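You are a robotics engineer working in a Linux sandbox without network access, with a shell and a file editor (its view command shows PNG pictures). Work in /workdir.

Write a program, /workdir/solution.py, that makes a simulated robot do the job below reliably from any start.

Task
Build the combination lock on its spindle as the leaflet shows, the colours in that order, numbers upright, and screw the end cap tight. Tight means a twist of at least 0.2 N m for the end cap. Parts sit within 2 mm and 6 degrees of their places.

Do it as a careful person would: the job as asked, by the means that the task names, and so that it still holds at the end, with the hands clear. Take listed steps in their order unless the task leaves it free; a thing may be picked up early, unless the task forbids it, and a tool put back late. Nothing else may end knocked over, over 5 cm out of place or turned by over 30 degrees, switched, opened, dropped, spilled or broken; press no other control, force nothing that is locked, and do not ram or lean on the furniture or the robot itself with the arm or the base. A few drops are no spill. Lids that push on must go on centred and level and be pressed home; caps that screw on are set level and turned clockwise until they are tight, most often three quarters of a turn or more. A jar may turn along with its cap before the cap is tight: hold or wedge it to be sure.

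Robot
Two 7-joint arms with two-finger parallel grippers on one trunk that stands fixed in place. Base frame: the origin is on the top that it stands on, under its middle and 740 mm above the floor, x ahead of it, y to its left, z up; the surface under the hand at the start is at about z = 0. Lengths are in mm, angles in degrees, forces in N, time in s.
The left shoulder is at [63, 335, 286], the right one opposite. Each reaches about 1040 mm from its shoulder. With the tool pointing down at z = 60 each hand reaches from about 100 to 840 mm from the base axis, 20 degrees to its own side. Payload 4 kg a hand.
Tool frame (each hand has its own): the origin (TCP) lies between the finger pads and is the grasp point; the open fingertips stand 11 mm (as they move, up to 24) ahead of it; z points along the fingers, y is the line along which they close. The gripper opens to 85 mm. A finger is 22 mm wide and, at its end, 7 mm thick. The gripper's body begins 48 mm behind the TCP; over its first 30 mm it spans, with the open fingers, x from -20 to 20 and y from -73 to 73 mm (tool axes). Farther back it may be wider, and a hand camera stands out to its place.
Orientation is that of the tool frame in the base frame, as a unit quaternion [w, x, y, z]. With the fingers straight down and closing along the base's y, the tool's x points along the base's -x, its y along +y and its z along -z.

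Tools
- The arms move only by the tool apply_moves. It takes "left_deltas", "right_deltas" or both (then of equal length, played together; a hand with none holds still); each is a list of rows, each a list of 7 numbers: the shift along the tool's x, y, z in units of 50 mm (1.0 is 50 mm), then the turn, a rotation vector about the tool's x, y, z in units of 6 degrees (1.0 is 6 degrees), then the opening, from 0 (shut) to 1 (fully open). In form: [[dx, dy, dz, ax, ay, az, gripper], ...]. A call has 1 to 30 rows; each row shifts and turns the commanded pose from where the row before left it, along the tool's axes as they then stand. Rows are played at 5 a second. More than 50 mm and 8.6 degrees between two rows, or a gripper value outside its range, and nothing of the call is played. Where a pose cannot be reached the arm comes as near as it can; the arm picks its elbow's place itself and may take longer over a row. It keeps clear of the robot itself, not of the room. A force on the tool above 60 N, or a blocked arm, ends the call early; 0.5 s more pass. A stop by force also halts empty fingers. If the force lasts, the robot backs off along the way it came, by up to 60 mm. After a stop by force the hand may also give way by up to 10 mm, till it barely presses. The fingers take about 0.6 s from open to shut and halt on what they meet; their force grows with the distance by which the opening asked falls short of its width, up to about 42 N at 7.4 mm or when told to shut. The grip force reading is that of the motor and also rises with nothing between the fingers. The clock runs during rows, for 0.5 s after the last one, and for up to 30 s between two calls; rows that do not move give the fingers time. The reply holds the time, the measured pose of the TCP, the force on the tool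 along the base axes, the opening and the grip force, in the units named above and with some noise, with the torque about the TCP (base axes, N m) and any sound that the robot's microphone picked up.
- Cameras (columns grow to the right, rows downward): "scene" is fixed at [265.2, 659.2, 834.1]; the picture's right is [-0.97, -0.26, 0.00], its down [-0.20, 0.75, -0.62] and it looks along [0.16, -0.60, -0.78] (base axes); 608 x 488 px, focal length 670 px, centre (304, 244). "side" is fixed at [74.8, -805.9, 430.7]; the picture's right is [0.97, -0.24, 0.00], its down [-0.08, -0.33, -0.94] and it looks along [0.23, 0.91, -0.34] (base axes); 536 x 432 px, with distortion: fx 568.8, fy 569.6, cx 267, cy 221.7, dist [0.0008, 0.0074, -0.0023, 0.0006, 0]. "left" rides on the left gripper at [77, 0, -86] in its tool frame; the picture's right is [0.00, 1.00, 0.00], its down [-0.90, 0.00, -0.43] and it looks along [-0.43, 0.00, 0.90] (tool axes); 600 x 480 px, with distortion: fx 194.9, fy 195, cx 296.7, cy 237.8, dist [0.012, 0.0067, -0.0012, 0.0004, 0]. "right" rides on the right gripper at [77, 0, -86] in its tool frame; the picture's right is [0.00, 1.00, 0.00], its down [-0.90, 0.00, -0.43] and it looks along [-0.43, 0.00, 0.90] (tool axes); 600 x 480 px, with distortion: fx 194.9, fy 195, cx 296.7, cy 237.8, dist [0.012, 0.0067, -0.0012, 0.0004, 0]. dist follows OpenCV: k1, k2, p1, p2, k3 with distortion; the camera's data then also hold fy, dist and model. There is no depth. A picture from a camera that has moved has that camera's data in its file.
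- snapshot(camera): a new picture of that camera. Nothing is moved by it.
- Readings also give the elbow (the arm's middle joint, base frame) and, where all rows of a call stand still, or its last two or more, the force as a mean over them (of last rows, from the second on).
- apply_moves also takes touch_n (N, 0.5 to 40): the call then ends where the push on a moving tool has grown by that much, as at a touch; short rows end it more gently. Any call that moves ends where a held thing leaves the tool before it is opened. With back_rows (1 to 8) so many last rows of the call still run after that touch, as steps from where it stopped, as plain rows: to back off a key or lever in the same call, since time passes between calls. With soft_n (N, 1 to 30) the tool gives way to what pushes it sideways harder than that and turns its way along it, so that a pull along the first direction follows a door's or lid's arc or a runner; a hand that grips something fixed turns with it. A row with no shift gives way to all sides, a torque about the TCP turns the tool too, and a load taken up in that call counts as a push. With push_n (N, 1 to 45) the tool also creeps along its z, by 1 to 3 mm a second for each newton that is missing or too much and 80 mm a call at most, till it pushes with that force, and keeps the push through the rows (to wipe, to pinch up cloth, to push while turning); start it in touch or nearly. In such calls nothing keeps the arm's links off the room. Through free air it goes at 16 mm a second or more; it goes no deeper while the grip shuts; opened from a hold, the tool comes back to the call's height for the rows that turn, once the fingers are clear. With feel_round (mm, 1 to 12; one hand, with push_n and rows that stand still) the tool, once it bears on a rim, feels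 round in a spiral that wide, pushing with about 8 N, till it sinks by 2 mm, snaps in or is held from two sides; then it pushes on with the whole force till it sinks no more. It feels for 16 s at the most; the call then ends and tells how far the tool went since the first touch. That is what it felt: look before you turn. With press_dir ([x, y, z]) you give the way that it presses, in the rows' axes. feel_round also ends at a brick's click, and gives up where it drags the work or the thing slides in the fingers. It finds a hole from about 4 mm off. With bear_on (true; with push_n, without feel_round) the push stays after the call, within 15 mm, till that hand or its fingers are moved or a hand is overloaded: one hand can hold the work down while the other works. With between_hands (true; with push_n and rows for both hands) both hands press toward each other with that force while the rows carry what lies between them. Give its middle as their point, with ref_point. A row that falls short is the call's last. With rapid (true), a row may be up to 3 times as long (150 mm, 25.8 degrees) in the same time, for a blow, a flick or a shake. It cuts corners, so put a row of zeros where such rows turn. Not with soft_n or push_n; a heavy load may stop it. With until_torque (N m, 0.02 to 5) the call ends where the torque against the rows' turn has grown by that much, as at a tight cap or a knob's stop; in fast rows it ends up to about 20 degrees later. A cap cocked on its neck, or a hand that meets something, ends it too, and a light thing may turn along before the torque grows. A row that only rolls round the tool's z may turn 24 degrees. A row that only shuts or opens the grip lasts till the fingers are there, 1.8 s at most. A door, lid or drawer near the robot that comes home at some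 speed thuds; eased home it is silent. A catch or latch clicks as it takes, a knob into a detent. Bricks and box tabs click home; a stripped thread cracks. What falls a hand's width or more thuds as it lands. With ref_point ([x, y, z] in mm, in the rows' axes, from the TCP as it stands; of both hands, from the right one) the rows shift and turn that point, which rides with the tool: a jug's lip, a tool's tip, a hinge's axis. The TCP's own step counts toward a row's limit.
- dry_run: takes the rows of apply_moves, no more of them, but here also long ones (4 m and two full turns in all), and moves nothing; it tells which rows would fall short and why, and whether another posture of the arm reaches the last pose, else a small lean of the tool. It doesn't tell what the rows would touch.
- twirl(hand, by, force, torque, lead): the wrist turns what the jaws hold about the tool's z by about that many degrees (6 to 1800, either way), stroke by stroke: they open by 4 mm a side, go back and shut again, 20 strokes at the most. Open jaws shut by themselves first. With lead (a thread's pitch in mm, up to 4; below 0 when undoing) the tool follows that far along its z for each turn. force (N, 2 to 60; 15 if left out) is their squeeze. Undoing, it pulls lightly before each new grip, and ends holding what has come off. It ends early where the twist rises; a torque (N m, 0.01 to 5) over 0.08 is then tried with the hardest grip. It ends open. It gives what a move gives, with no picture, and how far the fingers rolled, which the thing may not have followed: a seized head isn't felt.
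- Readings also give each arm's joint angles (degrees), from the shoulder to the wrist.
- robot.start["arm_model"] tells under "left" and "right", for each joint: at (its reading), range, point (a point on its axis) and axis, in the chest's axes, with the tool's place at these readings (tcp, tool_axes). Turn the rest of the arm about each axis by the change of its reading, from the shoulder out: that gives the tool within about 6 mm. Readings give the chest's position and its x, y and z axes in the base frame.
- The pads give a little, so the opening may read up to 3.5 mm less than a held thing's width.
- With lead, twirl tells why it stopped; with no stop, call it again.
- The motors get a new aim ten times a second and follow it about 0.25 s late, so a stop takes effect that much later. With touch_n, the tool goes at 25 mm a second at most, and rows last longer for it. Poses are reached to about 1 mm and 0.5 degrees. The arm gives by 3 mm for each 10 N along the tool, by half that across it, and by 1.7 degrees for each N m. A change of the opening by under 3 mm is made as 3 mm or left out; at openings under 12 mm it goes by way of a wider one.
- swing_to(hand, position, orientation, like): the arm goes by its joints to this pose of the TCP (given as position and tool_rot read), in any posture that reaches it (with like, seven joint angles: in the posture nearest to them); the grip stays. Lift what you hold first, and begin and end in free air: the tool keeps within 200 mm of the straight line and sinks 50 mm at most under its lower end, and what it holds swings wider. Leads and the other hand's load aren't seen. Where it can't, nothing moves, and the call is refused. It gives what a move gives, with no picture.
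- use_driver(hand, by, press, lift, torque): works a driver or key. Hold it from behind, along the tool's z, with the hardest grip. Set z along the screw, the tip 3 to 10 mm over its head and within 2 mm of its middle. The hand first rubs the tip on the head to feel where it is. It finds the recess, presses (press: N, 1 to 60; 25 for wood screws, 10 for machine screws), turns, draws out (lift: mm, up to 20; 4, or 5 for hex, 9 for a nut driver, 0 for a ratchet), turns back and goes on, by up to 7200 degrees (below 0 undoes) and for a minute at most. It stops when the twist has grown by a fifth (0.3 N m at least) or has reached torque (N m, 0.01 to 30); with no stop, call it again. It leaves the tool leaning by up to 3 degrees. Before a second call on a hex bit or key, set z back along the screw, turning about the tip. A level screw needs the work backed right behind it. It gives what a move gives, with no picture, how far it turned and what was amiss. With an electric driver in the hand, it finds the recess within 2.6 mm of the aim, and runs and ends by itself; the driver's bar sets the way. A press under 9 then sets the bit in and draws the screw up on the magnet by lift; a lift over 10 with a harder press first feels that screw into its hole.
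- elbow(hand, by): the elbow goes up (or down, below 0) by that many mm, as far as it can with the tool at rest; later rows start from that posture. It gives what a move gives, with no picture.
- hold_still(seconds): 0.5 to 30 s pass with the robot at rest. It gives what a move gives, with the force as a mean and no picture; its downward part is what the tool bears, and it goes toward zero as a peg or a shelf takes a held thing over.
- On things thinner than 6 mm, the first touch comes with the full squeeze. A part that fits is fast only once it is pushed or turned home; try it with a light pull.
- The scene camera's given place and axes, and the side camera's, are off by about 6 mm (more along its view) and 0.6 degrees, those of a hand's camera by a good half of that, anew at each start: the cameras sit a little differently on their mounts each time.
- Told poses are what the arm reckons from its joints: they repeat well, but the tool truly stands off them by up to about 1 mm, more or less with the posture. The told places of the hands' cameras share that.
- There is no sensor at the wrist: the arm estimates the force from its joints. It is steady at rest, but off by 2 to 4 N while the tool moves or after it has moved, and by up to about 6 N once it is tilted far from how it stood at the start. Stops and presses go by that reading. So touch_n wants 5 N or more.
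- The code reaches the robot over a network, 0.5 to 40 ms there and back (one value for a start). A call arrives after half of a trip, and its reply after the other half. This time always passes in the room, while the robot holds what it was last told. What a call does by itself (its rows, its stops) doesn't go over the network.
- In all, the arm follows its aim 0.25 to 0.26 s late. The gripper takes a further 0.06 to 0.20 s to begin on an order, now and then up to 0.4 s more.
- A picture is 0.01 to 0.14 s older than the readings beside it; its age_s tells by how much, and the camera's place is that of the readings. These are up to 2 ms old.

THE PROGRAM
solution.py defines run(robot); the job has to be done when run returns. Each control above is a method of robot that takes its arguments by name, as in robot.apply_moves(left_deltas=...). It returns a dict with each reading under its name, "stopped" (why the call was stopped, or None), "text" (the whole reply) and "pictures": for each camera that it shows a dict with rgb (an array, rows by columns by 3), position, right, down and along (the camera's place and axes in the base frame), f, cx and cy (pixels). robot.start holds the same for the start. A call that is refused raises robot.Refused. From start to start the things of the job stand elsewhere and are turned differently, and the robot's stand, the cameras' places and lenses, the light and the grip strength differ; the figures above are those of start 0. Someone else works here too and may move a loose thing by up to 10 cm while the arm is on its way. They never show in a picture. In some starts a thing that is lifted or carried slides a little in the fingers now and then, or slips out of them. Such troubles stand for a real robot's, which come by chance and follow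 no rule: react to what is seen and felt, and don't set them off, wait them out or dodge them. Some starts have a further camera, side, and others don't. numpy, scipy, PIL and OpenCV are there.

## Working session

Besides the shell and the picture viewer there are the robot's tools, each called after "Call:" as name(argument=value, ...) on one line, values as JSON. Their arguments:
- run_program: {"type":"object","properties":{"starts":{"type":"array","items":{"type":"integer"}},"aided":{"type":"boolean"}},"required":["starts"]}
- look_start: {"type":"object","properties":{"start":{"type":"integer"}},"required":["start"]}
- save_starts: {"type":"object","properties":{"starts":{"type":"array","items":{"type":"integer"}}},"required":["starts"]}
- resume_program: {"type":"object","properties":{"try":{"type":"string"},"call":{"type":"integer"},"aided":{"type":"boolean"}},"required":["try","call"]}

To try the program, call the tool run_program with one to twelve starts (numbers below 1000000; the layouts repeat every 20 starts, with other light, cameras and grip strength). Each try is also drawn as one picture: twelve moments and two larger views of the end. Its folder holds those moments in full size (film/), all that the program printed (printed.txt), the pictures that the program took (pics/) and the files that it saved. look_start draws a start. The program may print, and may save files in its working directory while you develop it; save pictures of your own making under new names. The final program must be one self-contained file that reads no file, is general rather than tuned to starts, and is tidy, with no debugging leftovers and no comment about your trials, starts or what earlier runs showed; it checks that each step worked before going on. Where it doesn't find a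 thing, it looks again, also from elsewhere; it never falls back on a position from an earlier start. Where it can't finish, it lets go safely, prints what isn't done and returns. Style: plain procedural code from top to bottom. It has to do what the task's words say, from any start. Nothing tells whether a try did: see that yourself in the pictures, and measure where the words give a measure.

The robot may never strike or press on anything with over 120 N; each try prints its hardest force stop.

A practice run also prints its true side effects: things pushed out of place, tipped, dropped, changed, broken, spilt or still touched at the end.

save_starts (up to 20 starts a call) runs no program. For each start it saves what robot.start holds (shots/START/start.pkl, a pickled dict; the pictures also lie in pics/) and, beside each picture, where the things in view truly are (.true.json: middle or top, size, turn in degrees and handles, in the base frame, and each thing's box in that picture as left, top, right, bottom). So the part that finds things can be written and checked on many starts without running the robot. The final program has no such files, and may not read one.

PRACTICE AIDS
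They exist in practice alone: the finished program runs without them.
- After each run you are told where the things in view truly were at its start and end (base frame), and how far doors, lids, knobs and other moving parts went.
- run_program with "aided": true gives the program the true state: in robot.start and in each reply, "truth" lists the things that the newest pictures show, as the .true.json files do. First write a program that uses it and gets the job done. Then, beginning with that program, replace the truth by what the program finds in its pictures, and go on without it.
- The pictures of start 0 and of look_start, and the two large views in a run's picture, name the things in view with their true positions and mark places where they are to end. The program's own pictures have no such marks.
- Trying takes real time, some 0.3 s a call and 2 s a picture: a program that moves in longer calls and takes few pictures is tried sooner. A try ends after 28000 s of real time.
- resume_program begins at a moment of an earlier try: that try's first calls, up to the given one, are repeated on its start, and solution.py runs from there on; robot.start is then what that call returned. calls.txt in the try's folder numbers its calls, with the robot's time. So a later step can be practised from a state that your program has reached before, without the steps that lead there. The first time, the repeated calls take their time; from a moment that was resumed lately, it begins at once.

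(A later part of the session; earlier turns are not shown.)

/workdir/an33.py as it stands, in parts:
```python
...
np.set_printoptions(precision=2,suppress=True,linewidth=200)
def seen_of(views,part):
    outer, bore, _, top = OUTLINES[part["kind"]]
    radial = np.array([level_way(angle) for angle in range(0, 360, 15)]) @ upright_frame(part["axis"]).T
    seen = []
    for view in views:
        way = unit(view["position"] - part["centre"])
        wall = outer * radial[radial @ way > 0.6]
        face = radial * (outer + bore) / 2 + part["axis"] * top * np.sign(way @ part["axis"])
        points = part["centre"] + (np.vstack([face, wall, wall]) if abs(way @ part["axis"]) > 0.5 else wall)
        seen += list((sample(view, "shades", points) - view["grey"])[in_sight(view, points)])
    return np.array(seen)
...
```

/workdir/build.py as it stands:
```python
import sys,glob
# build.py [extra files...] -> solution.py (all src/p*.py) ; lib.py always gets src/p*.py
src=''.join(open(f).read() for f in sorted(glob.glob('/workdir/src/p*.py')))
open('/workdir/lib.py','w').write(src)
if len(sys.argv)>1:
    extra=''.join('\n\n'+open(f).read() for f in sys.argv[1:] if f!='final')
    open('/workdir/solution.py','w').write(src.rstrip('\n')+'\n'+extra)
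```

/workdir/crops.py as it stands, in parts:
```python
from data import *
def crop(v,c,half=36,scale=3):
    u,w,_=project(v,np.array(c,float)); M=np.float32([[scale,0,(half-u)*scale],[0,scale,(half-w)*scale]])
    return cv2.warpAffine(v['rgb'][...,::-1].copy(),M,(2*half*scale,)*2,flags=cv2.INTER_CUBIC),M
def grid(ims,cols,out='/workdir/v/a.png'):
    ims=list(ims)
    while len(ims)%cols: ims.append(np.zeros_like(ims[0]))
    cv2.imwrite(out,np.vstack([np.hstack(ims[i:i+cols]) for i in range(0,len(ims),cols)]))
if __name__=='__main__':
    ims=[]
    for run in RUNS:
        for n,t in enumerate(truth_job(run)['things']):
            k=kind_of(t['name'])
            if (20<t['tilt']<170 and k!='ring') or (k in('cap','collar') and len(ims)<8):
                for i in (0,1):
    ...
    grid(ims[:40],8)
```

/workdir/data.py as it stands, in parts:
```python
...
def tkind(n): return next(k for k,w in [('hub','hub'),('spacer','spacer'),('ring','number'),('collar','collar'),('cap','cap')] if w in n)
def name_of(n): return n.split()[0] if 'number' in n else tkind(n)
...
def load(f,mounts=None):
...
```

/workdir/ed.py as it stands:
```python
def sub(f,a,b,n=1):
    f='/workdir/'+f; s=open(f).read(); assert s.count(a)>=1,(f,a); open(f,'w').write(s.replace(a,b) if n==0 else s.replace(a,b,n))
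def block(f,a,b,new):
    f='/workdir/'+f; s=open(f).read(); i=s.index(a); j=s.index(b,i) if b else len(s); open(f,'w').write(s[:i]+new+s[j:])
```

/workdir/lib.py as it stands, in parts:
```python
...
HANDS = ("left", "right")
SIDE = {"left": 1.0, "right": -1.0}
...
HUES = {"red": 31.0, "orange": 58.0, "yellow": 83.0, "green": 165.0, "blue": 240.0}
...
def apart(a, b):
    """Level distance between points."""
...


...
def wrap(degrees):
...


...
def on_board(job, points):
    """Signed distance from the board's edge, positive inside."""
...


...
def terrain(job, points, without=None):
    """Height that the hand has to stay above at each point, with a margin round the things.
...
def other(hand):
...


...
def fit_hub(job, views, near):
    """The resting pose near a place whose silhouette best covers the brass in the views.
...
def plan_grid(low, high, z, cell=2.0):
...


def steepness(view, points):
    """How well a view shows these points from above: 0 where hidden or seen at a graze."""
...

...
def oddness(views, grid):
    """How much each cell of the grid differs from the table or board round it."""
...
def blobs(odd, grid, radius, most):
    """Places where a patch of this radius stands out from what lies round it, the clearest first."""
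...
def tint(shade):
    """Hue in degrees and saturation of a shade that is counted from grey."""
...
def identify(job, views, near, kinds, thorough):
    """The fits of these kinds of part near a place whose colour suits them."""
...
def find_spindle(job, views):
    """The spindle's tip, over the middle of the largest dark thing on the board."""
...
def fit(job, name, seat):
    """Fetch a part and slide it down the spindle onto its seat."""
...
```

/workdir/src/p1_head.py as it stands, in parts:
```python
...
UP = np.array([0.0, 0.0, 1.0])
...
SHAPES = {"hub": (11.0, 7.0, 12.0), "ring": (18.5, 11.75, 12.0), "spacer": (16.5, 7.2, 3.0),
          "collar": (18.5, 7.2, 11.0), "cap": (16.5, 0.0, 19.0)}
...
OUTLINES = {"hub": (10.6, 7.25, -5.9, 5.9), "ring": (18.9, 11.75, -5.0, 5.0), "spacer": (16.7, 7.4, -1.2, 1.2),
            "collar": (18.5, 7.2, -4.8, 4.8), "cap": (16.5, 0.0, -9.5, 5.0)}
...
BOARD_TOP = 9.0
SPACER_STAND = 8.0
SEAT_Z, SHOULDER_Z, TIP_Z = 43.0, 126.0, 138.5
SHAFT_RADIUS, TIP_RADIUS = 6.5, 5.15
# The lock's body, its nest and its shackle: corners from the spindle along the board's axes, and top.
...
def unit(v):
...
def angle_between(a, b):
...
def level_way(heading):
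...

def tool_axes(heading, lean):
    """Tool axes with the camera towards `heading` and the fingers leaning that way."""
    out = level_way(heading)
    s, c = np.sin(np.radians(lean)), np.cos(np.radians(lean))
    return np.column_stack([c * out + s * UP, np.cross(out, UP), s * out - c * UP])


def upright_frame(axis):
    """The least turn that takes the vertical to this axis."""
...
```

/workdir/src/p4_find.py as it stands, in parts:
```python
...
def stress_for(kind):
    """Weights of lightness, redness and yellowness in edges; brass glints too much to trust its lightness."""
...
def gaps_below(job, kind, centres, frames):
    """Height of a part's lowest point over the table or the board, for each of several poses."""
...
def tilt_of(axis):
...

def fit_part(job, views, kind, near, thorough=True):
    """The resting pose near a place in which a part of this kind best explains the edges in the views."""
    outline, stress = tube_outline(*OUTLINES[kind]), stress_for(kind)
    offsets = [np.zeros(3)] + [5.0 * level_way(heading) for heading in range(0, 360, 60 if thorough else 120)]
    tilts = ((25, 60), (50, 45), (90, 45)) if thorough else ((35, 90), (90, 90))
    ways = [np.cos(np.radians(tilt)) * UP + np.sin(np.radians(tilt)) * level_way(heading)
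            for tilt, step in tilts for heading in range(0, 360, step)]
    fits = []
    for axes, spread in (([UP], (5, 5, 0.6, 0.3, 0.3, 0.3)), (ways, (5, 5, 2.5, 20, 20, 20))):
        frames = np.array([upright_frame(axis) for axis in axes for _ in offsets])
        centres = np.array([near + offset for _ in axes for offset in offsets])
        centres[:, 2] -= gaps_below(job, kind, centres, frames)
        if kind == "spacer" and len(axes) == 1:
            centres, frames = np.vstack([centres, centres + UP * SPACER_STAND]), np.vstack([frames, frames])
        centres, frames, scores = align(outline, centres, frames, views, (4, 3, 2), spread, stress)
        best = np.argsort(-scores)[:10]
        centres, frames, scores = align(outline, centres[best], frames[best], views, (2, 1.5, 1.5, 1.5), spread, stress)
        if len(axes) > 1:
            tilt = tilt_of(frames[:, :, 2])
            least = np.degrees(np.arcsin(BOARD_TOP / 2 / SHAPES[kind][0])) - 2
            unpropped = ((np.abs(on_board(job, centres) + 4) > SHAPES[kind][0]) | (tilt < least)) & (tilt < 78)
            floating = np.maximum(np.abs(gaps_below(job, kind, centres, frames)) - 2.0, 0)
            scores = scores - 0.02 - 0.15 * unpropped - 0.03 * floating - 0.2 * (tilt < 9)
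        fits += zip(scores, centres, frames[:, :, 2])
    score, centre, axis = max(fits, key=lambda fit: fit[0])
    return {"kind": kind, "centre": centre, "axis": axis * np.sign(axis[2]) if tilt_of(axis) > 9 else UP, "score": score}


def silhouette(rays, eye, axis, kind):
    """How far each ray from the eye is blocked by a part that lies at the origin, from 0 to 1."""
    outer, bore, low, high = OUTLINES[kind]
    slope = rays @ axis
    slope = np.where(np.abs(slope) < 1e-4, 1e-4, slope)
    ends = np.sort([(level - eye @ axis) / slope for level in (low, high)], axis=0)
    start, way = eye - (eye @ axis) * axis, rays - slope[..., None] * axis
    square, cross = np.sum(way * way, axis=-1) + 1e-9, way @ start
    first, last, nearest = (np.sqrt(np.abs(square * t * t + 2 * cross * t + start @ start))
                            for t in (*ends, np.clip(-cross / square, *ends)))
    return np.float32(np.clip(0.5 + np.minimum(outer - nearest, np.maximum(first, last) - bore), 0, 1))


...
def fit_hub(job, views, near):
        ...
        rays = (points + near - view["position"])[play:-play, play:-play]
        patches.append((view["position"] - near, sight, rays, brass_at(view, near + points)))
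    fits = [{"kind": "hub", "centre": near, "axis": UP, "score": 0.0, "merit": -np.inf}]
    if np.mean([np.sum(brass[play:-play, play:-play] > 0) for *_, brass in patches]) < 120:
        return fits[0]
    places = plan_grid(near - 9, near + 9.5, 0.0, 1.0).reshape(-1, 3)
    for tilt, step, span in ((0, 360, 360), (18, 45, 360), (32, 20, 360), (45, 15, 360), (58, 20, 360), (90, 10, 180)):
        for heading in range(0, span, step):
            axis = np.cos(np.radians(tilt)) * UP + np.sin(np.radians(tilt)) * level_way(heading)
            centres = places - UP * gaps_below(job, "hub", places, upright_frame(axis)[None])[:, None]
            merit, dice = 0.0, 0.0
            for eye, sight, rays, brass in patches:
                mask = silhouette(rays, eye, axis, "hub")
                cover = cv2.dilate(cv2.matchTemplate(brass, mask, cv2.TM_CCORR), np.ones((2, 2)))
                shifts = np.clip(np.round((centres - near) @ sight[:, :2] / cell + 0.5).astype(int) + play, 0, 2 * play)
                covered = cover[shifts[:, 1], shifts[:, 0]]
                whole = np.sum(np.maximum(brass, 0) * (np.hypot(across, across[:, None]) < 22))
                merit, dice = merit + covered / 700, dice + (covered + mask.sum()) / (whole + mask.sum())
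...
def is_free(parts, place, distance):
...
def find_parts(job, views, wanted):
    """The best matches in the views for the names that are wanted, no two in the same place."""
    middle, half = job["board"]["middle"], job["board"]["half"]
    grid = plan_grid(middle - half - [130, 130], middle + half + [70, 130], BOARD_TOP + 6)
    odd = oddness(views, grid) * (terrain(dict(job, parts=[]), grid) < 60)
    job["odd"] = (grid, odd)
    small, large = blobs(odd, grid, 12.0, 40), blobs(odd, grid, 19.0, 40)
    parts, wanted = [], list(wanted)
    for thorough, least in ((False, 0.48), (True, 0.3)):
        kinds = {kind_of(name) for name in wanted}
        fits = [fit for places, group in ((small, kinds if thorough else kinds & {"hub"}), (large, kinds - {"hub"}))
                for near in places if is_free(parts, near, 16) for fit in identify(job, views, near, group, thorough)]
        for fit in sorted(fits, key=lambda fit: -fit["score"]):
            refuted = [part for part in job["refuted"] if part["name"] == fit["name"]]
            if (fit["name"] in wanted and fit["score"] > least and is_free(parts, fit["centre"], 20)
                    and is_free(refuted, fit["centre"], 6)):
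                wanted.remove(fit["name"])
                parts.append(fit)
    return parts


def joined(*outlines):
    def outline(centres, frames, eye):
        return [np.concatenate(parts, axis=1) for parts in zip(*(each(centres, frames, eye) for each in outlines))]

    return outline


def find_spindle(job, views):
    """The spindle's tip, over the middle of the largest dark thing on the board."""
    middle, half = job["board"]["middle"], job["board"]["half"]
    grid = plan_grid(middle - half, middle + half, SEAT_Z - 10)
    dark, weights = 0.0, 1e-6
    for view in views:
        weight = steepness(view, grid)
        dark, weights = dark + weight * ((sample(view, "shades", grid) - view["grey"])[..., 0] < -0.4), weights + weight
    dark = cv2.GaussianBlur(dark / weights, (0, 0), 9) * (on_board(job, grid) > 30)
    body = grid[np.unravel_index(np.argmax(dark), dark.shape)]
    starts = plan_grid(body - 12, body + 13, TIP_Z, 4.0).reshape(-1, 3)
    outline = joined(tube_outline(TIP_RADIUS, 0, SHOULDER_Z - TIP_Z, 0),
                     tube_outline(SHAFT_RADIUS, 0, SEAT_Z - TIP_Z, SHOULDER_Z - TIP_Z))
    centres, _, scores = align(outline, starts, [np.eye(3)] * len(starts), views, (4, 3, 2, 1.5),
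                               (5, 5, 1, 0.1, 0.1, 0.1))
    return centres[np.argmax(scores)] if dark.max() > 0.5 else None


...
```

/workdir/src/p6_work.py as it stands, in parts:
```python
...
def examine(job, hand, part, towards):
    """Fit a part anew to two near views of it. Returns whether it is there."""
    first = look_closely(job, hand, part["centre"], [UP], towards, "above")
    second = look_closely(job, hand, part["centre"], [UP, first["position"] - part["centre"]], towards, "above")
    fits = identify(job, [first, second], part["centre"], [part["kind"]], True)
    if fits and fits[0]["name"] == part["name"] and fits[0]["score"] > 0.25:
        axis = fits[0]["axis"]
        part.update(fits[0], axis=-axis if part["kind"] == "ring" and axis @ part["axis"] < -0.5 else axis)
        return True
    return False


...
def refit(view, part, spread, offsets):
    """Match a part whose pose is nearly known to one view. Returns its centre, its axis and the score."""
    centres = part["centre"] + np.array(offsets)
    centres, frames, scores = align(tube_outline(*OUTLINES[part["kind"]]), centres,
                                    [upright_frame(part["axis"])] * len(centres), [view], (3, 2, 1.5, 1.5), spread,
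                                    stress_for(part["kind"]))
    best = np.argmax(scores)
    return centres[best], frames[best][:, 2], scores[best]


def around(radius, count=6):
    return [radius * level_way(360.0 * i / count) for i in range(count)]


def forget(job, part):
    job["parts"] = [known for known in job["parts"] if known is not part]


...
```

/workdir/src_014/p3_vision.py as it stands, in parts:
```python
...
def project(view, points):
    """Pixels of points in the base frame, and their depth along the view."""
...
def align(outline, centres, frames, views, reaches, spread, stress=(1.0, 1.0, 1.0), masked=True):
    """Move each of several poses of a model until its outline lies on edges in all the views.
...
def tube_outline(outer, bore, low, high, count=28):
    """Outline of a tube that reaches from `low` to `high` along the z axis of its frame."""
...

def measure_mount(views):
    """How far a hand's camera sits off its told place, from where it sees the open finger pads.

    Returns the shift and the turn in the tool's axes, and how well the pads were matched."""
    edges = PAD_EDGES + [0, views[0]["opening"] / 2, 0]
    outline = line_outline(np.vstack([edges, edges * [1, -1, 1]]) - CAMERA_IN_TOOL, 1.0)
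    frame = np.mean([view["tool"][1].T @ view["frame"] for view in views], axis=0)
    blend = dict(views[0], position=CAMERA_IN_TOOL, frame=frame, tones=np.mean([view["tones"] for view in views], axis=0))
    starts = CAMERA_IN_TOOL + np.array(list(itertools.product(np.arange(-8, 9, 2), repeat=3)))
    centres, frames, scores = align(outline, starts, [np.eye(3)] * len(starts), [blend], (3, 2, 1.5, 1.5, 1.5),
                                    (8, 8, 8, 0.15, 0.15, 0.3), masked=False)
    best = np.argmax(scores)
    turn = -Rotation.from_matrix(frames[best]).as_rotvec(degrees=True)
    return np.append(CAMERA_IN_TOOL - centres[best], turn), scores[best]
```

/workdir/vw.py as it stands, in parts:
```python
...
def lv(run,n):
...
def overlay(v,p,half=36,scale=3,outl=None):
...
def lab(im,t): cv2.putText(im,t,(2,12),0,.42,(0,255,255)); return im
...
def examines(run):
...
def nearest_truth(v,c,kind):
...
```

View /workdir/v/a.png

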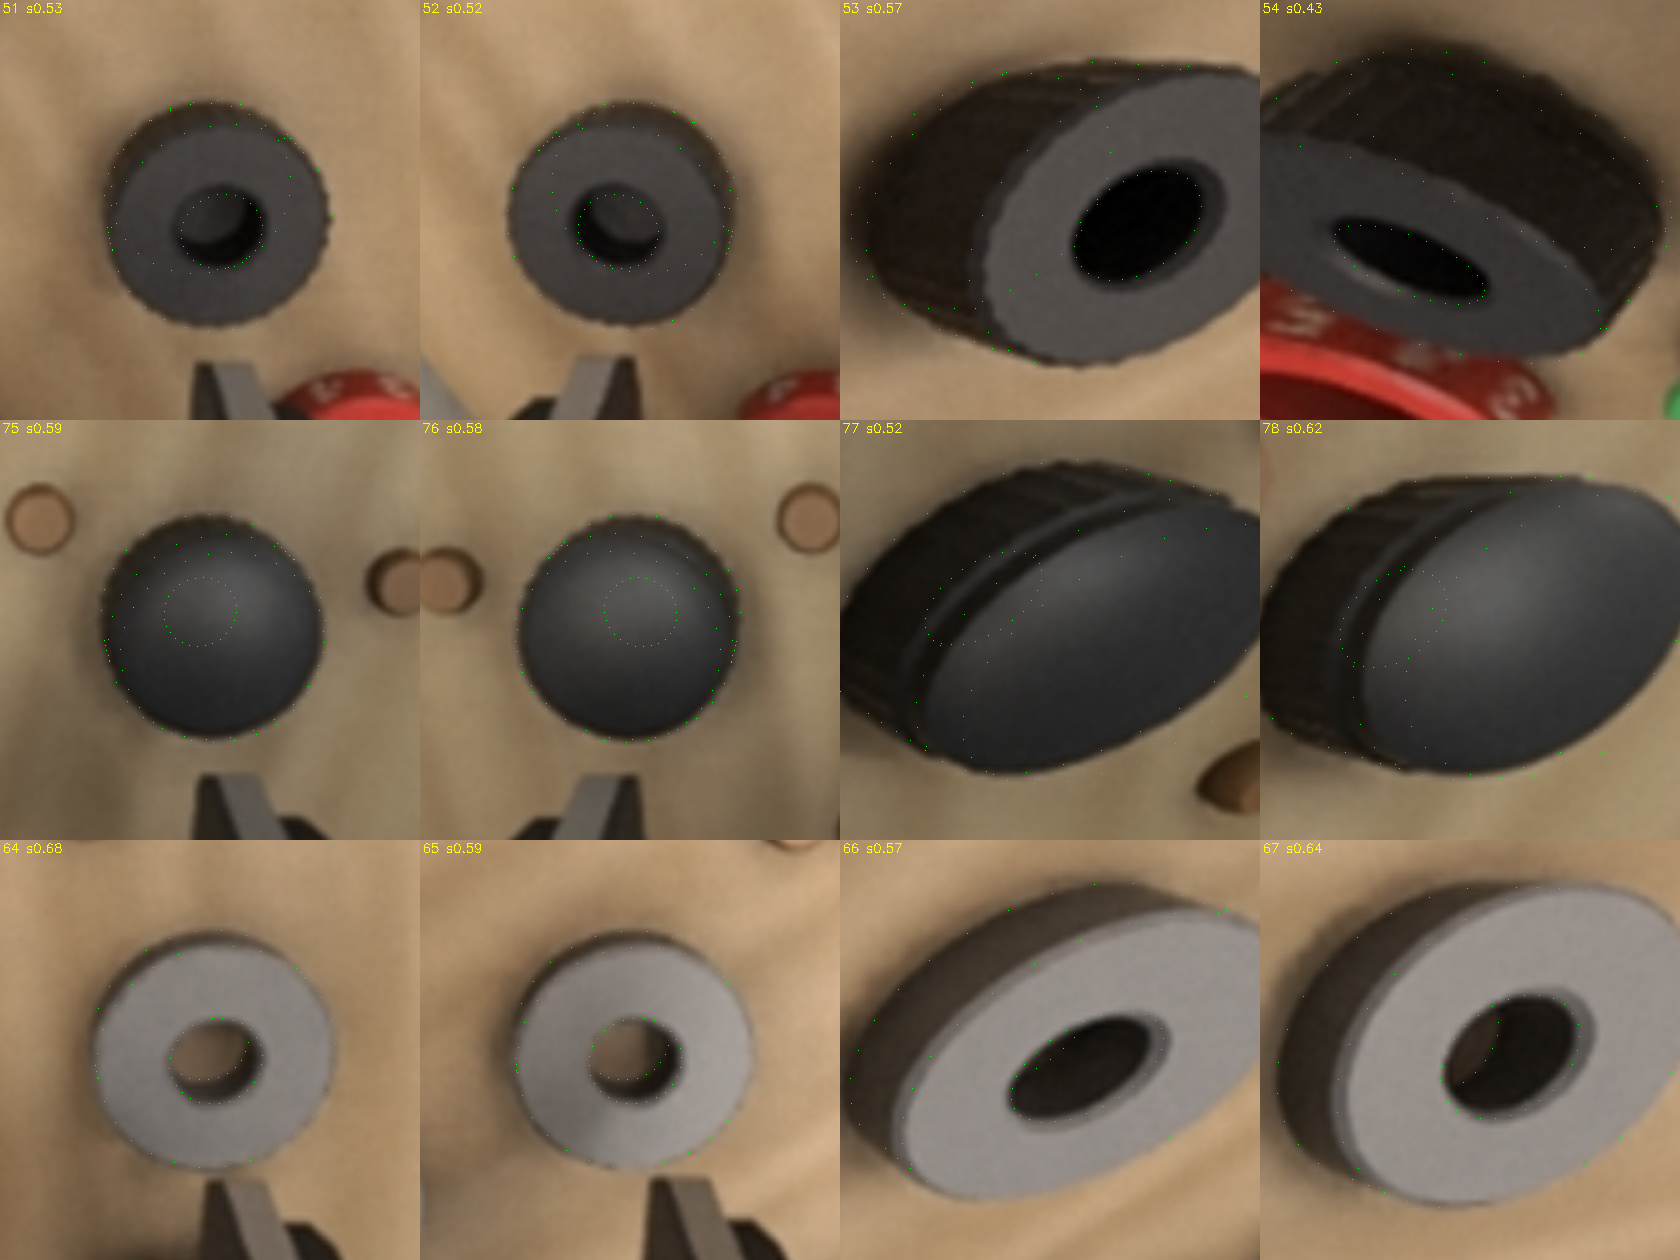

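```bash
cd /workdir && python3 - <<'E'
from ed import *
block('src/p4_find.py','def fit_part','def silhouette','''def part_outline(kind):
    """A part's outline; the cap shows its crown from one side and its hole from the other."""
    outline = tube_outline(*OUTLINES[kind])
    if kind == "cap":
        return joined(outline, seen_from(1, tube_outline(CROWN_RADIUS, 0, 6.49, 6.5, 14)),
                      seen_from(-1, tube_outline(SHAFT_RADIUS, 0, -9.5, -9.49, 20)))
    return outline


def fit_part(job, views, kind, near, thorough=True):
    """The resting pose near a place in which a part of this kind best explains the edges in the views."""
    outline, stress = part_outline(kind), stress_for(kind)
    offsets = [np.zeros(3)] + (around(4.5) + around(9.0, 10) if thorough else around(5.0, 3))
    tilts = ((25, 60), (50, 45), (90, 15 if kind == "cap" else 30 / 2)) if thorough else ((35, 90), (90, 90))
    ways = [np.cos(np.radians(tilt)) * UP + np.sin(np.radians(tilt)) * level_way(heading) for tilt, step in tilts
            for heading in np.arange(0, 180 if tilt == 90 and kind != "cap" else 360, step)]
    fits = []
    for axes, spread in (([UP], (5, 5, 0.6, 0.3, 0.3, 0.3)), ([-UP], (5, 5, 0.6, 3, 3, 0.3)), (ways, (5, 5, 2.5, 20, 20, 20))):
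        if axes[0][2] < -0.9 and kind != "cap":
            continue
        frames = np.array([upright_frame(axis) for axis in axes for _ in offsets])
        centres = np.array([near + offset for _ in axes for offset in offsets])
        centres[:, 2] -= gaps_below(job, kind, centres, frames)
        if kind == "spacer" and len(axes) == 1:
            centres, frames = np.vstack([centres, centres + UP * SPACER_STAND]), np.vstack([frames, frames])
        centres, frames, scores = align(outline, centres, frames, views, (4, 3, 2), spread, stress)
        best = np.argsort(-scores)[:10]
        centres, frames, scores = align(outline, centres[best], frames[best], views, (2, 1.5, 1.5, 1.5), spread, stress)
        if len(axes) > 1:
            tilt = tilt_of(frames[:, :, 2])
            least = np.degrees(np.arcsin(BOARD_TOP / 2 / SHAPES[kind][0])) - 2
            unpropped = ((np.abs(on_board(job, centres) + 4) > SHAPES[kind][0]) | (tilt < least)) & (tilt < 78)
            floating = np.maximum(np.abs(gaps_below(job, kind, centres, frames)) - 2.0, 0)
            scores = scores - 0.02 - 0.15 * unpropped - 0.03 * floating - 0.2 * (tilt < 9)
        fits += zip(scores, centres, frames[:, :, 2])
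    score, centre, axis = max(fits, key=lambda fit: fit[0])
    axis = axis if kind == "cap" else axis * np.sign(axis[2])
    return {"kind": kind, "centre": centre, "axis": axis if tilt_of(axis) > 9 else UP * np.sign(axis[2]), "score": score}


''')
s=open('src/p4_find.py').read(); i=s.index('def joined'); j=s.index('def find_spindle'); J=s[i:j]; open('src/p4_find.py','w').write(s[:i]+s[j:])
sub('src/p3_vision.py','def measure_mount',J+'''def seen_from(side, whole):
    """An outline that shows only to an eye on this side of its frame's z axis."""
    def outline(centres, frames, eye):
        points, tangents, shown = whole(centres, frames, eye)
        return points, tangents, shown & (side * np.sum(unit(eye - points) * frames[:, None, :, 2], axis=-1) > 0.1)

    return outline


def measure_mount''')
s=open('src/p6_work.py').read(); i=s.index('def around'); j=s.index('def forget'); J=s[i:j]; open('src/p6_work.py','w').write(s[:i]+s[j:])
sub('src/p1_head.py','def tool_axes',J+'def tool_axes')
sub('src/p1_head.py','SHAFT_RADIUS, TIP_RADIUS = 6.5, 5.15','SHAFT_RADIUS, TIP_RADIUS, CROWN_RADIUS = 6.5, 5.15, 15.3')
E
python3 build.py; cat > an41.py <<'E'
from vw import *
def cases(runs,cond):
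    for run in runs:
        for a,b,c,kind,l in examines(run):
            vs=[lv(run,a),lv(run,b)]; t=nearest_truth(vs[1],c,kind)
            if t and cond(t,kind): yield run,vs,c,kind,t
RUNS17=['017_start13','017_start16','017_start12']
def over(v,p):
    im=overlay(v,p,34,3,part_outline(p['kind'])); _,A=crop(v,p['centre'],34,3)
    u,w,_=project(v,np.array([p['centre'],p['centre']+25*p['axis']])); q=[(int(a*3+A[0,2]),int(b*3+A[1,2])) for a,b in zip(u,w)]
    if p['kind']=='cap': cv2.arrowedLine(im,*q,(255,0,255),1)
    return im
if __name__=='__main__':
    ims=[]
    for run,vs,c,kind,t in cases(RUNS17,lambda t,k:t['tilt']>60 and (t['tilt']<120 or k=='cap')):
        t0=time.time(); p=fit_part(vs[0]['job'],vs,kind,c,True); e=p['centre']-t['centre']
        print(run,vs[0]['n'],kind,t['tilt'],'s %.2f'%p['score'],e,'T%.0f'%angle_between(UP,p['axis']),'%.1fs'%(time.time()-t0))
        for v in vs: ims.append(lab(over(v,p),f"{run[9:]}:{v['n']} {kind} T{t['tilt']} s{p['score']:.2f}"))
    grid(ims[:56],8)
E
python3 an41.py
```

```text
017_start13 12 ring 90 s 0.44 [ 1.   -0.88 -1.01] T89 0.7s
017_start13 15 ring 90 s 0.27 [-3.98  8.3   1.15] T89 0.6s
017_start13 25 ring 90 s 0.50 [ 0.88 -0.9  -0.87] T89 0.6s
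017_start13 35 ring 90 s 0.47 [ 1.01 -0.95 -0.87] T89 0.6s
017_start13 45 cap 90 s 0.39 [ 1.16 -3.38  0.03] T90 1.1s
017_start13 48 cap 180 s 0.65 [ 1.22 -1.4  -0.91] T180 1.1s
017_start13 58 collar 90 s 0.52 [ 1.69 -0.8   1.  ] T89 0.6s
017_start16 12 ring 90 s 0.45 [ 0.78  2.81 -1.15] T88 0.6s
017_start16 22 ring 90 s 0.51 [-0.37  1.58 -0.33] T88 0.6s
017_start16 32 cap 90 s 0.45 [0.21 1.51 0.06] T87 1.1s
017_start16 35 cap 90 s 0.40 [-0.06  3.37 -0.19] T90 1.1s
017_start16 38 cap 90 s 0.40 [1.11 3.88 2.63] T90 1.0s
017_start16 41 cap 90 s 0.47 [0.31 2.04 0.77] T87 1.2s
017_start16 44 cap 90 s 0.54 [-2.62 -0.82  0.88] T86 1.1s
017_start16 47 cap 180 s 0.66 [ 0.18  0.93 -0.18] T180 1.2s
017_start16 50 cap 180 s 0.63 [ 0.57  1.72 -0.27] T180 1.1s
017_start16 53 cap 90 s 0.38 [ 3.12 -4.09 -6.4 ] T180 1.3s
017_start16 56 cap 90 s 0.48 [ 0.53 -0.37 -0.91] T87 1.1s
017_start16 59 cap 90 s 0.44 [-0.34  1.76 -0.43] T85 1.1s
017_start16 82 collar 90 s 0.59 [0.01 1.68 1.36] T89 0.7s
017_start12 12 ring 90 s 0.43 [ 0.02 -1.4  -1.61] T90 0.7s
017_start12 35 ring 90 s 0.58 [ 0.48 -1.39  0.92] T90 0.7s
017_start12 45 cap 90 s 0.54 [ 1.12 -1.51  1.08] T91 1.3s
017_start12 48 cap 90 s 0.57 [ 1.58 -1.78 -0.05] T91 1.2s
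017_start12 163 collar 90 s 0.50 [0.13 0.18 0.67] T89 0.7s
```

View /workdir/v/a.png

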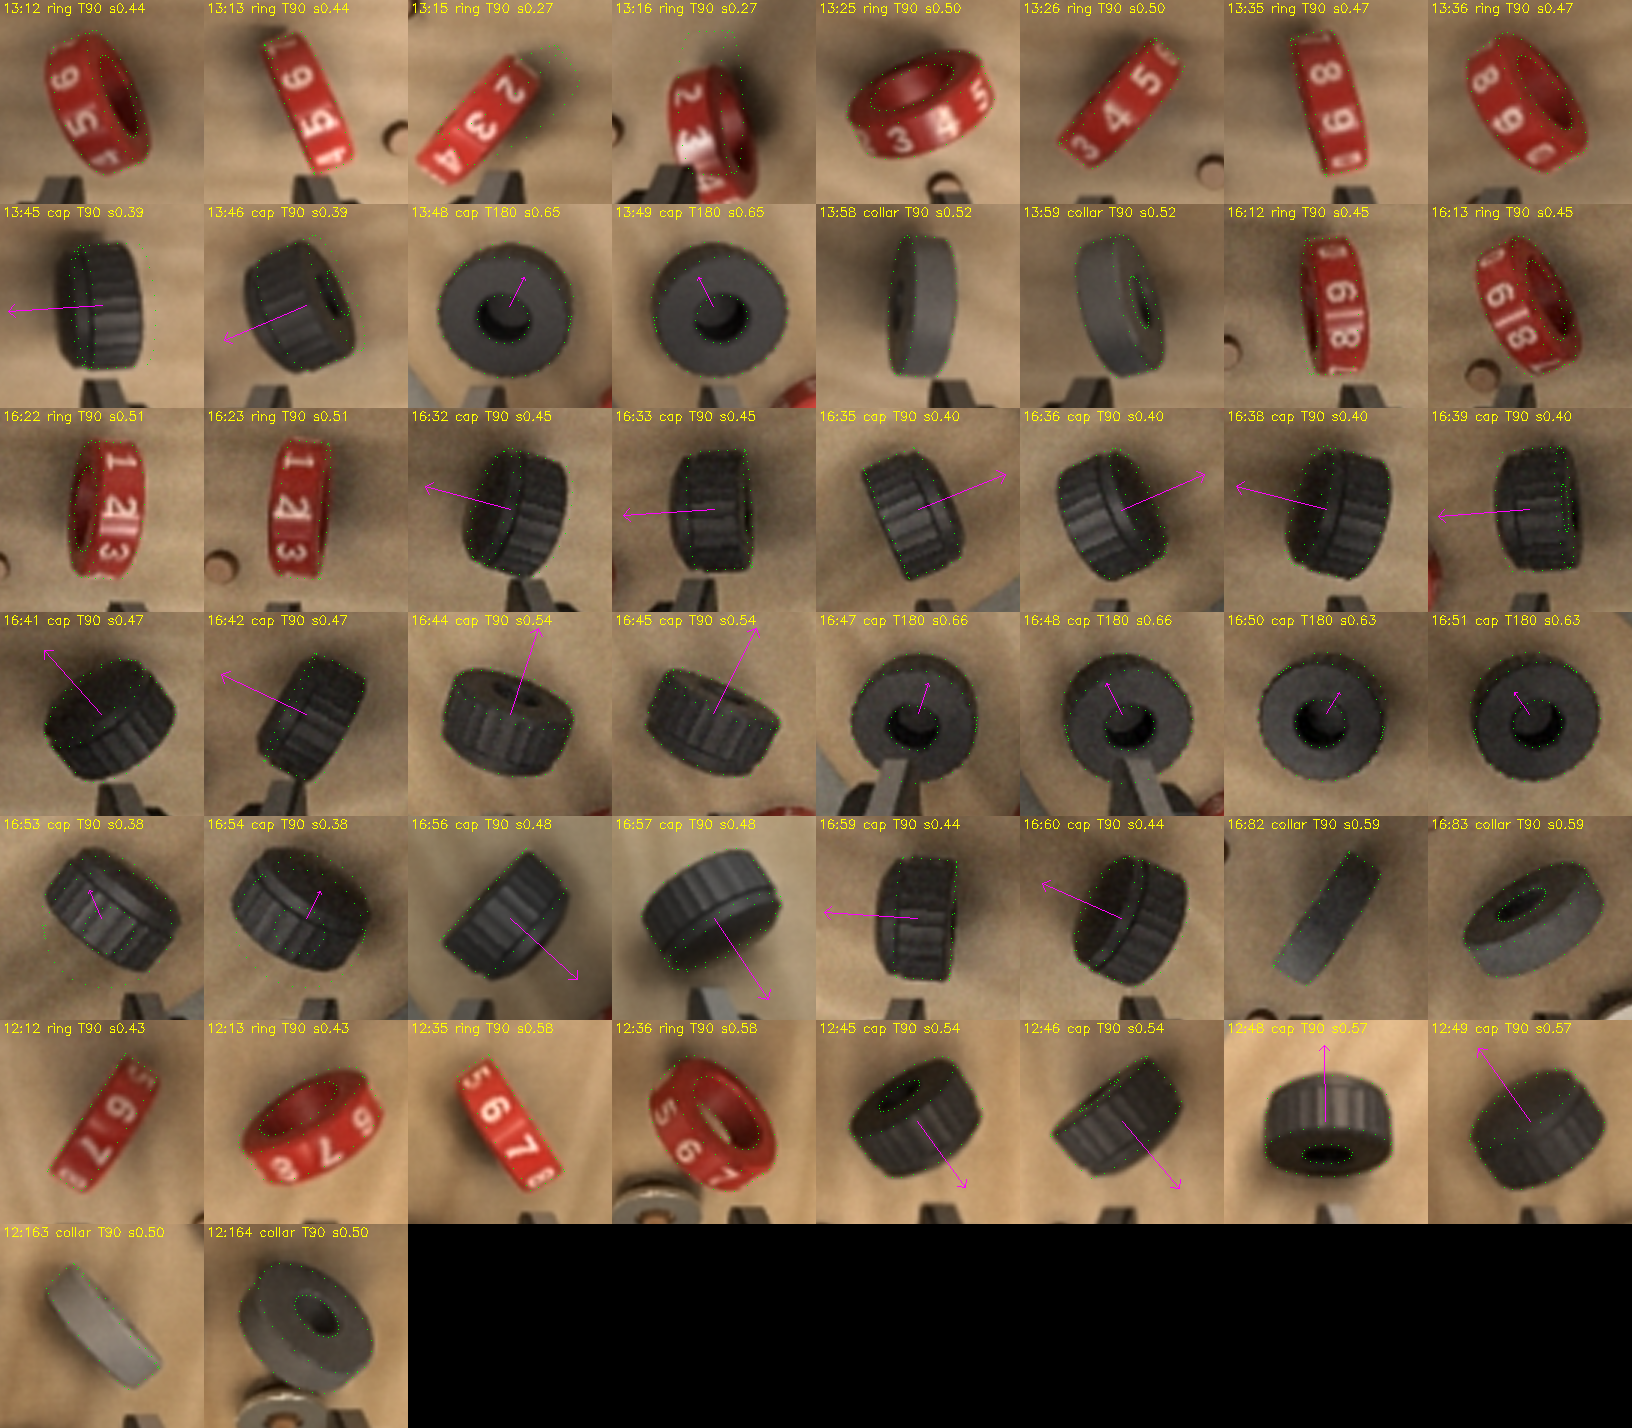

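```bash
cd /workdir && cat > an43.py <<'E'
from vw import *
def surveys(run):
    # groups of 8 consecutive views with the open hand high up
    import os
    ns=sorted(int(f[1:4]) for f in os.listdir(f'runs/{run}') if re.match(r'v\d+\.pkl',f)); out=[];cur=[]
    for n in ns:
        d=pickle.load(open(f'runs/{run}/v{n:03}.pkl','rb'))
        if d['shot'][2]>80 and abs(d['shot'][0]['position'][2]-300)<8: cur.append(n)
        else: cur=[]
        if len(cur)==8: out.append(cur); cur=[]
    return out
def setup(run,ns):
    vs=[lv(run,n) for n in ns]
    things={(t['name'],tuple(t['centre'])):t for v in vs for t in v['truth'] or []}
    things=[t for t in things.values() if any(w in t['name'] for w in ('hub','ring','collar','cap')) and 'centre' in t]
    job={'board':vs[0]['job']['board'],'refuted':[],'parts':[],'arm':{h:{'shoulder':np.array([63,335*SIDE[h],286])} for h in HANDS}}
    job['tip']=vs[0]['job']['tip'] if vs[0]['job']['tip'] is not None else find_spindle(job,vs)
    return vs,things,job
if __name__=='__main__':
  for run,k in (('017_start12',2),('017_start12',3),('017_start12',4),('017_start13',1),('012_start8',0)):
    S=surveys(run)
    if k>=len(S): continue
    vs,things,job=setup(run,S[k])
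    middle, half = job["board"]["middle"], job["board"]["half"]
    grid_ = plan_grid(middle - half - [130, 130], middle + half + [70, 130], BOARD_TOP + 6)
    odd = oddness(vs, grid_) * (terrain(dict(job, parts=[]), grid_) < 60)
    small, large = blobs(odd, grid_, 12.0, 40), blobs(odd, grid_, 19.0, 40)
    free=lambda B:[b for b in B if all(apart(b,t['centre'])>16 for t in things if t['tilt']<60)]
    small,large=free(small),free(large); print(run,k,len(small),len(large))
    for t in things:
        if t['tilt']>60:
            for nm,B in (('small',small),('large',large)):
                for i,b in enumerate(B):
                    if apart(b,t['centre'])<22:
                        t0=time.time(); f=identify(job,vs,b,[tkind(t['name'])],True)
                        print('  ',t['name'],t['centre'],nm,i,b,[(x['centre'],round(angle_between(UP,x['axis'])),round(x['score'],2)) for x in f],round(time.time()-t0,1))
E
python3 an43.py
```

```text
017_start12 2 23 25
   end cap [427.0, 0.0, 25.0] small 0 [425.86   0.27  15.  ] [(array([428.52,  -0.94,  23.23]), 90, np.float64(0.65))] 2.7
   end cap [427.0, 0.0, 25.0] large 0 [427.86   2.27  15.  ] [(array([428.51,  -0.88,  23.32]), 90, np.float64(0.65))] 2.6
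017_start12 3 24 25
   end cap [427.0, 0.0, 25.0] small 0 [425.86   0.27  15.  ] [(array([428.68,  -0.87,  23.35]), 89, np.float64(0.61))] 2.0
   end cap [427.0, 0.0, 25.0] large 0 [427.86   2.27  15.  ] [(array([428.74,  -0.66,  23.27]), 91, np.float64(0.62))] 2.1
017_start12 4 22 25
   end cap [427.0, 0.0, 25.0] small 0 [425.86   0.27  15.  ] [(array([428.69,  -0.79,  23.1 ]), 90, np.float64(0.57))] 2.1
   end cap [427.0, 0.0, 25.0] large 0 [427.86   2.27  15.  ] [(array([428.59,  -0.82,  23.11]), 90, np.float64(0.57))] 2.1
017_start13 1 23 25
   red number ring [424.0, -116.0, 27.0] small 0 [ 424.52 -112.5    15.  ] [(array([ 423.83, -117.46,   28.32]), 89, np.float64(0.52))] 1.5
   red number ring [424.0, -116.0, 27.0] large 0 [ 428.52 -116.5    15.  ] [(array([ 424.2 , -118.24,   28.98]), 89, np.float64(0.53))] 1.5
```

```bash
cd /workdir && python3 - <<'E'
from ed import *
block('src/p4_find.py','def fit_part','def silhouette','''def tilted(tilt, heading):
    return np.cos(np.radians(tilt)) * UP + np.sin(np.radians(tilt)) * level_way(heading)


def fit_part(job, views, kind, near, thorough):
    """The resting pose near a place in which a part of this kind best explains the edges in the views."""
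    outline, stress = part_outline(kind), stress_for(kind)
    offsets = [np.zeros(3)] + (around(4.5) + around(9.0, 10) if thorough else around(5.0, 3))
    ways = [tilted(tilt, heading) for tilt, step in (((25, 60), (50, 45), (90, 15)) if thorough else ((35, 90), (90, 90)))
            for heading in range(0, 180 if tilt == 90 and kind != "cap" else 360, step)]
    fits = []
    for axes, spread in (([UP, -UP] if kind == "cap" else [UP], (5, 5, 0.6, 0.3, 0.3, 0.3)), (ways, (5, 5, 2.5, 20, 20, 20))):
        frames = np.array([upright_frame(axis) for axis in axes for _ in offsets])
        centres = np.array([near + offset for _ in axes for offset in offsets])
        centres[:, 2] -= gaps_below(job, kind, centres, frames)
        if kind == "spacer" and axes is not ways:
            centres, frames = np.vstack([centres, centres + UP * SPACER_STAND]), np.vstack([frames, frames])
        centres, frames, scores = align(outline, centres, frames, views, (4, 3, 2), spread, stress)
        best = np.argsort(-scores)[:16]
        centres, frames, scores = align(outline, centres[best], frames[best], views, (2, 1.5, 1.5, 1.5), spread, stress)
        if axes is ways:
            tilt = tilt_of(frames[:, :, 2])
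            least = np.degrees(np.arcsin(BOARD_TOP / 2 / SHAPES[kind][0])) - 2
            unpropped = ((np.abs(on_board(job, centres) + 4) > SHAPES[kind][0]) | (tilt < least)) & (tilt < 78)
            floating = np.maximum(np.abs(gaps_below(job, kind, centres, frames)) - 2.0, 0)
            scores = scores - 0.02 - 0.15 * unpropped - 0.03 * floating - 0.2 * (tilt < 9)
        fits += zip(scores, centres, frames[:, :, 2])
    score, centre, axis = max(fits, key=lambda fit: fit[0])
    axis = axis if kind == "cap" else axis * np.sign(axis[2])
    return {"kind": kind, "centre": centre, "axis": axis if tilt_of(axis) > 9 else UP * np.sign(axis[2]), "score": score}


''')
sub('src/p4_find.py','''            axis = np.cos(np.radians(tilt)) * UP + np.sin(np.radians(tilt)) * level_way(heading)
''','''            axis = tilted(tilt, heading)
''')
sub('src/p4_find.py','''    for thorough, least in ((False, 0.48), (True, 0.3)):
''','''    for thorough, most, least in ((False, 40, 0.48), (True, 6, 0.45), (True, 40, 0.3)):
''')
sub('src/p4_find.py','''                for near in places if is_free(parts, near, 16) for fit in identify(job, views, near, group, thorough)]''','''                for near in [place for place in places if is_free(parts, place, 16)][:most]
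                for fit in identify(job, views, near, group, thorough)]''')
sub('src/p6_work.py','align(tube_outline(*OUTLINES[part["kind"]]), centres,','align(part_outline(part["kind"]), centres,')
E
python3 build.py; cat > an44.py <<'E'
from an41 import *
import os
runs=[r for r in sorted(os.listdir('runs')) if r>='012' and os.path.exists(f'runs/{r}/log.txt')][int(sys.argv[1])::2]
R={}
for run,vs,c,kind,t in cases(runs,lambda t,k:True):
    if apart(vs[0]['position'],c)>250: continue
    f=identify(vs[0]['job'],vs,c,[kind],True)
    if not f: print(run,vs[0]['n'],kind,'none',t['centre'],c); continue
    p=f[0]; e=p['centre']-t['centre']; T=angle_between(UP,p['axis']); dt=abs(T-t['tilt']) if kind=='cap' else abs(min(T,180-T)-min(t['tilt'],180-t['tilt']))
    R.setdefault(kind,[]).append(p['score'])
    if p['score']<.42 or np.hypot(*e[:2])>3.5 or dt>10 or p['name']!=name_of(t['name']): print(run,vs[0]['n'],p['name'],'true T',t['tilt'],'s %.2f'%p['score'],e,'T%.0f'%T,'from',c-t['centre'])
for k,v in R.items(): print(k,len(v),np.sort(v)[:8],np.median(v))
E
python3 an44.py 0 > o0 & python3 an44.py 1 > o1; wait; cat o0 o1
```

```text
012_start8 32 hub true T 0 s 0.35 [1.64 0.72 0.  ] T0 from [0.64 0.72 0.4 ]
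012_start8 38 hub true T 0 s 0.38 [1.72 0.74 0.  ] T0 from [0.72 0.74 0.29]
015_start3 14 ring none [380.0, -277.0, 15.0] [ 379.34 -277.38   15.2 ]
017_start16 35 cap true T 90 s 0.40 [-0.06  3.37 -0.19] T90 from [1.15 0.36 1.  ]
017_start16 53 cap true T 90 s 0.37 [-2.71  1.03  0.37] T90 from [ 5.86  0.08 -6.5 ]
hub 61 [0.35 0.38 0.43 0.48 0.5  0.5  0.5  0.51] 0.6299871
ring 63 [0.43 0.45 0.5  0.51 0.54 0.58 0.59 0.59] 0.7150246637437615
spacer 19 [0.64 0.67 0.68 0.71 0.72 0.72 0.72 0.75] 0.7518334298572537
collar 13 [0.5  0.59 0.59 0.61 0.68 0.69 0.69 0.71] 0.692856703813805
cap 19 [0.37 0.4  0.44 0.45 0.46 0.47 0.48 0.54] 0.5721379653065224
013_start22 8 hub none [310.0, 61.0, 15.0] [310.33  61.15  15.  ]
013_start31 79 spacer true T 12 s 0.50 [ 0.98  0.73 -1.81] T0 from [-0.48  0.49 -1.35]
015_start12 19 red true T 0 s 0.79 [ 3.6  -0.84 -0.01] T0 from [ 1.34 -0.37  0.21]
017_start13 15 red true T 90 s 0.27 [-3.98  8.3   1.15] T89 from [-10.92  13.17  -0.65]
017_start13 45 cap true T 90 s 0.39 [ 1.16 -3.38  0.03] T90 from [3.58 0.8  0.5 ]
hub 41 [0.57 0.57 0.64 0.7  0.72 0.73 0.74 0.74] 0.7943678
ring 68 [0.27 0.44 0.47 0.5  0.57 0.57 0.59 0.6 ] 0.6924957394821657
spacer 25 [0.5  0.57 0.65 0.67 0.69 0.7  0.71 0.74] 0.7664437292421336
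collar 10 [0.52 0.61 0.63 0.66 0.67 0.68 0.68 0.69] 0.6760509356234781
cap 10 [0.39 0.57 0.59 0.59 0.59 0.59 0.6  0.62] 0.5888768015266101
```

```bash
cd /workdir && python3 - <<'E'
from ed import *
sub('src/p6_work.py','fits[0]["score"] > 0.25','fits[0]["score"] > 0.31')
from vw import *
ims=[]
for run,ns,c,kind in (('015_start3',(14,15),[380,-277,15.],'ring'),('013_start22',(8,9),[310,61,15.],'hub')):
    c=np.array(c); vs=[lv(run,n) for n in ns]
    for v in vs: ims.append(cv2.resize(v['rgb'][...,::-1],(480,384))); print(v['position'],steepness(v,c),[t['centre'] for t in v['truth'] if apart(t['centre'],c)<60])
grid(ims,4)
E
grep -A3 -B1 'view8, view9' runs/013_start22/log.txt | cut -c1-200
```

```text
[ 353.47 -290.81  441.66] 0.4975521623781467 [[380.0, -277.0, 15.0]]
[ 353.47 -290.81  441.66] 0.4975521623781467 [[380.0, -277.0, 15.0]]
[330.95 118.11 166.07] 0.4276113164243224 [[260.0, 52.0, 15.0], [310.0, 61.0, 15.0]]
[370.05  72.21 167.17] 0.4280157588508152 [[260.0, 52.0, 15.0], [310.0, 61.0, 15.0]]
  72.9 ==== hub (call 45)
  85.0 identify  (view8, view9) [310.33  61.15  15.  ] (hub) True = ()
  85.0 examine  left <hub [310.3  61.1  15. ] tilt 0 s 0.62> ([306.47  57.29  39.29], h45/l33) = False
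  85.0 survey (call 57)
 120.1   mounts ([ 0.26 -0.76 -2.55 -0.07  0.02  0.14], [ 3.08 -1.34 -6.7  -0.05  0.02  0.2 ]) (0.91, 0.89) tip [285.2 -79.8 138.1]
```

View /workdir/v/a.png

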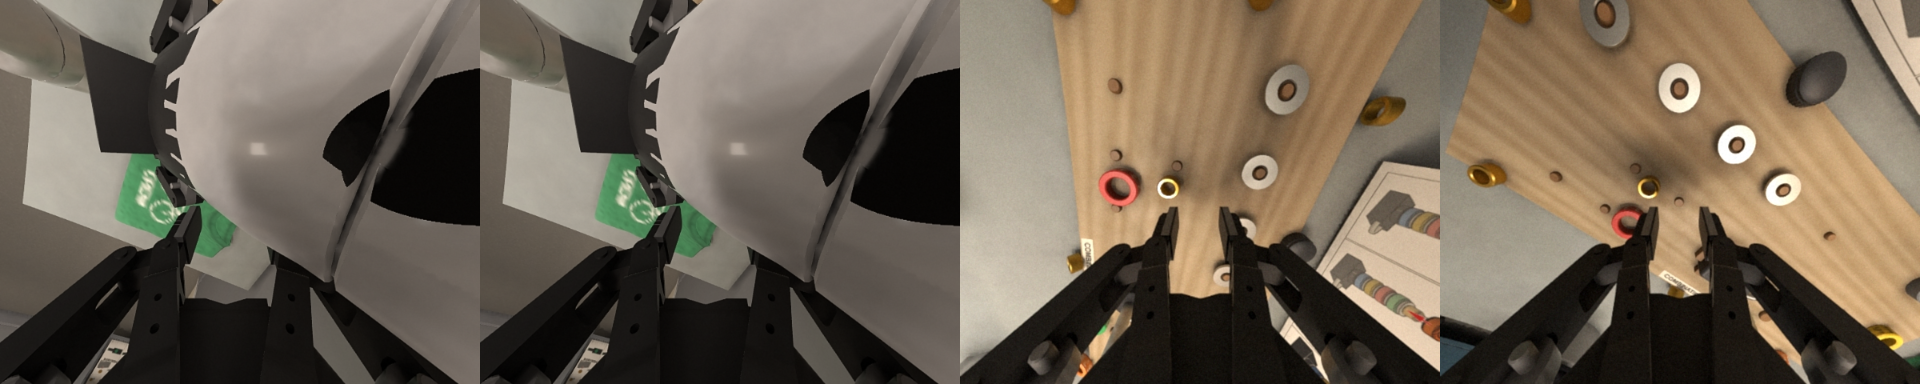

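```bash
cd /workdir && cat > an45.py <<'E'
from an41 import *
import os
src=open('an33.py').read(); exec(src[src.index('def seen_of'):src.index('R={}')])
runs=[r for r in sorted(os.listdir('runs')) if r>='012' and os.path.exists(f'runs/{r}/log.txt')]
R=[]
for run,vs,c,kind,t in cases(runs,lambda t,k:k=='hub'):
    if apart(vs[0]['position'],c)>250: continue
    p=fit_hub(vs[0]['job'],vs,c); s=seen_of(vs,p); sat=tint(s)[1]
    R.append([*tint(np.median(s,axis=0)),*tint(np.median(s[sat>=np.percentile(sat,60)],axis=0))])
R=np.array(R); print(np.sort(R,axis=0)[[0,1,2,3,5,50,-5,-3,-2,-1]])
E
python3 an45.py
```

```text
[[ 72.47   0.29  72.69   0.48]
 [ 73.09   0.29  72.83   0.51]
 [ 73.14   0.3   72.92   0.53]
 [ 73.18   0.32  72.98   0.55]
 [ 73.25   0.34  73.13   0.59]
 [ 74.55   0.77  74.62   0.86]
 [ 86.2    0.97  80.11   1.07]
 [ 89.12   1.01  81.37   1.09]
 [ 89.39   1.03  83.24   1.09]
 [101.43   1.04  85.72   1.1 ]]
```

```bash
cd /workdir && python3 - <<'E'
from ed import *
block('src/p4_find.py','''    seen = np.array(seen)
''','def fine_detail','''    seen = np.array(seen)
    if part["kind"] in ("ring", "hub"):  # glare washes their colours out in places
        seen = seen[tint(seen)[1] >= np.percentile(tint(seen)[1], 60)]
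    shade = np.median(seen, axis=0)
    hue, saturation = tint(shade)
    if part["kind"] == "ring":
        name = min(HUES, key=lambda colour: abs(wrap(hue - HUES[colour])))
        least = 0.5 if 45 < hue < 120 and part["score"] < 0.55 else 0.36  # wood and brass have these hues too
        return name if saturation > least and abs(wrap(hue - HUES[name])) < 18 else None
    suits = {"hub": 60 < hue < 100 and saturation > 0.3, "cap": saturation < 0.15 and shade[0] < -0.4}
    return part["kind"] if suits.get(part["kind"], saturation < 0.18 and shade[0] > -0.7) else None


''')
E
python3 build.py t_main.py
```

```text
(no output)
```

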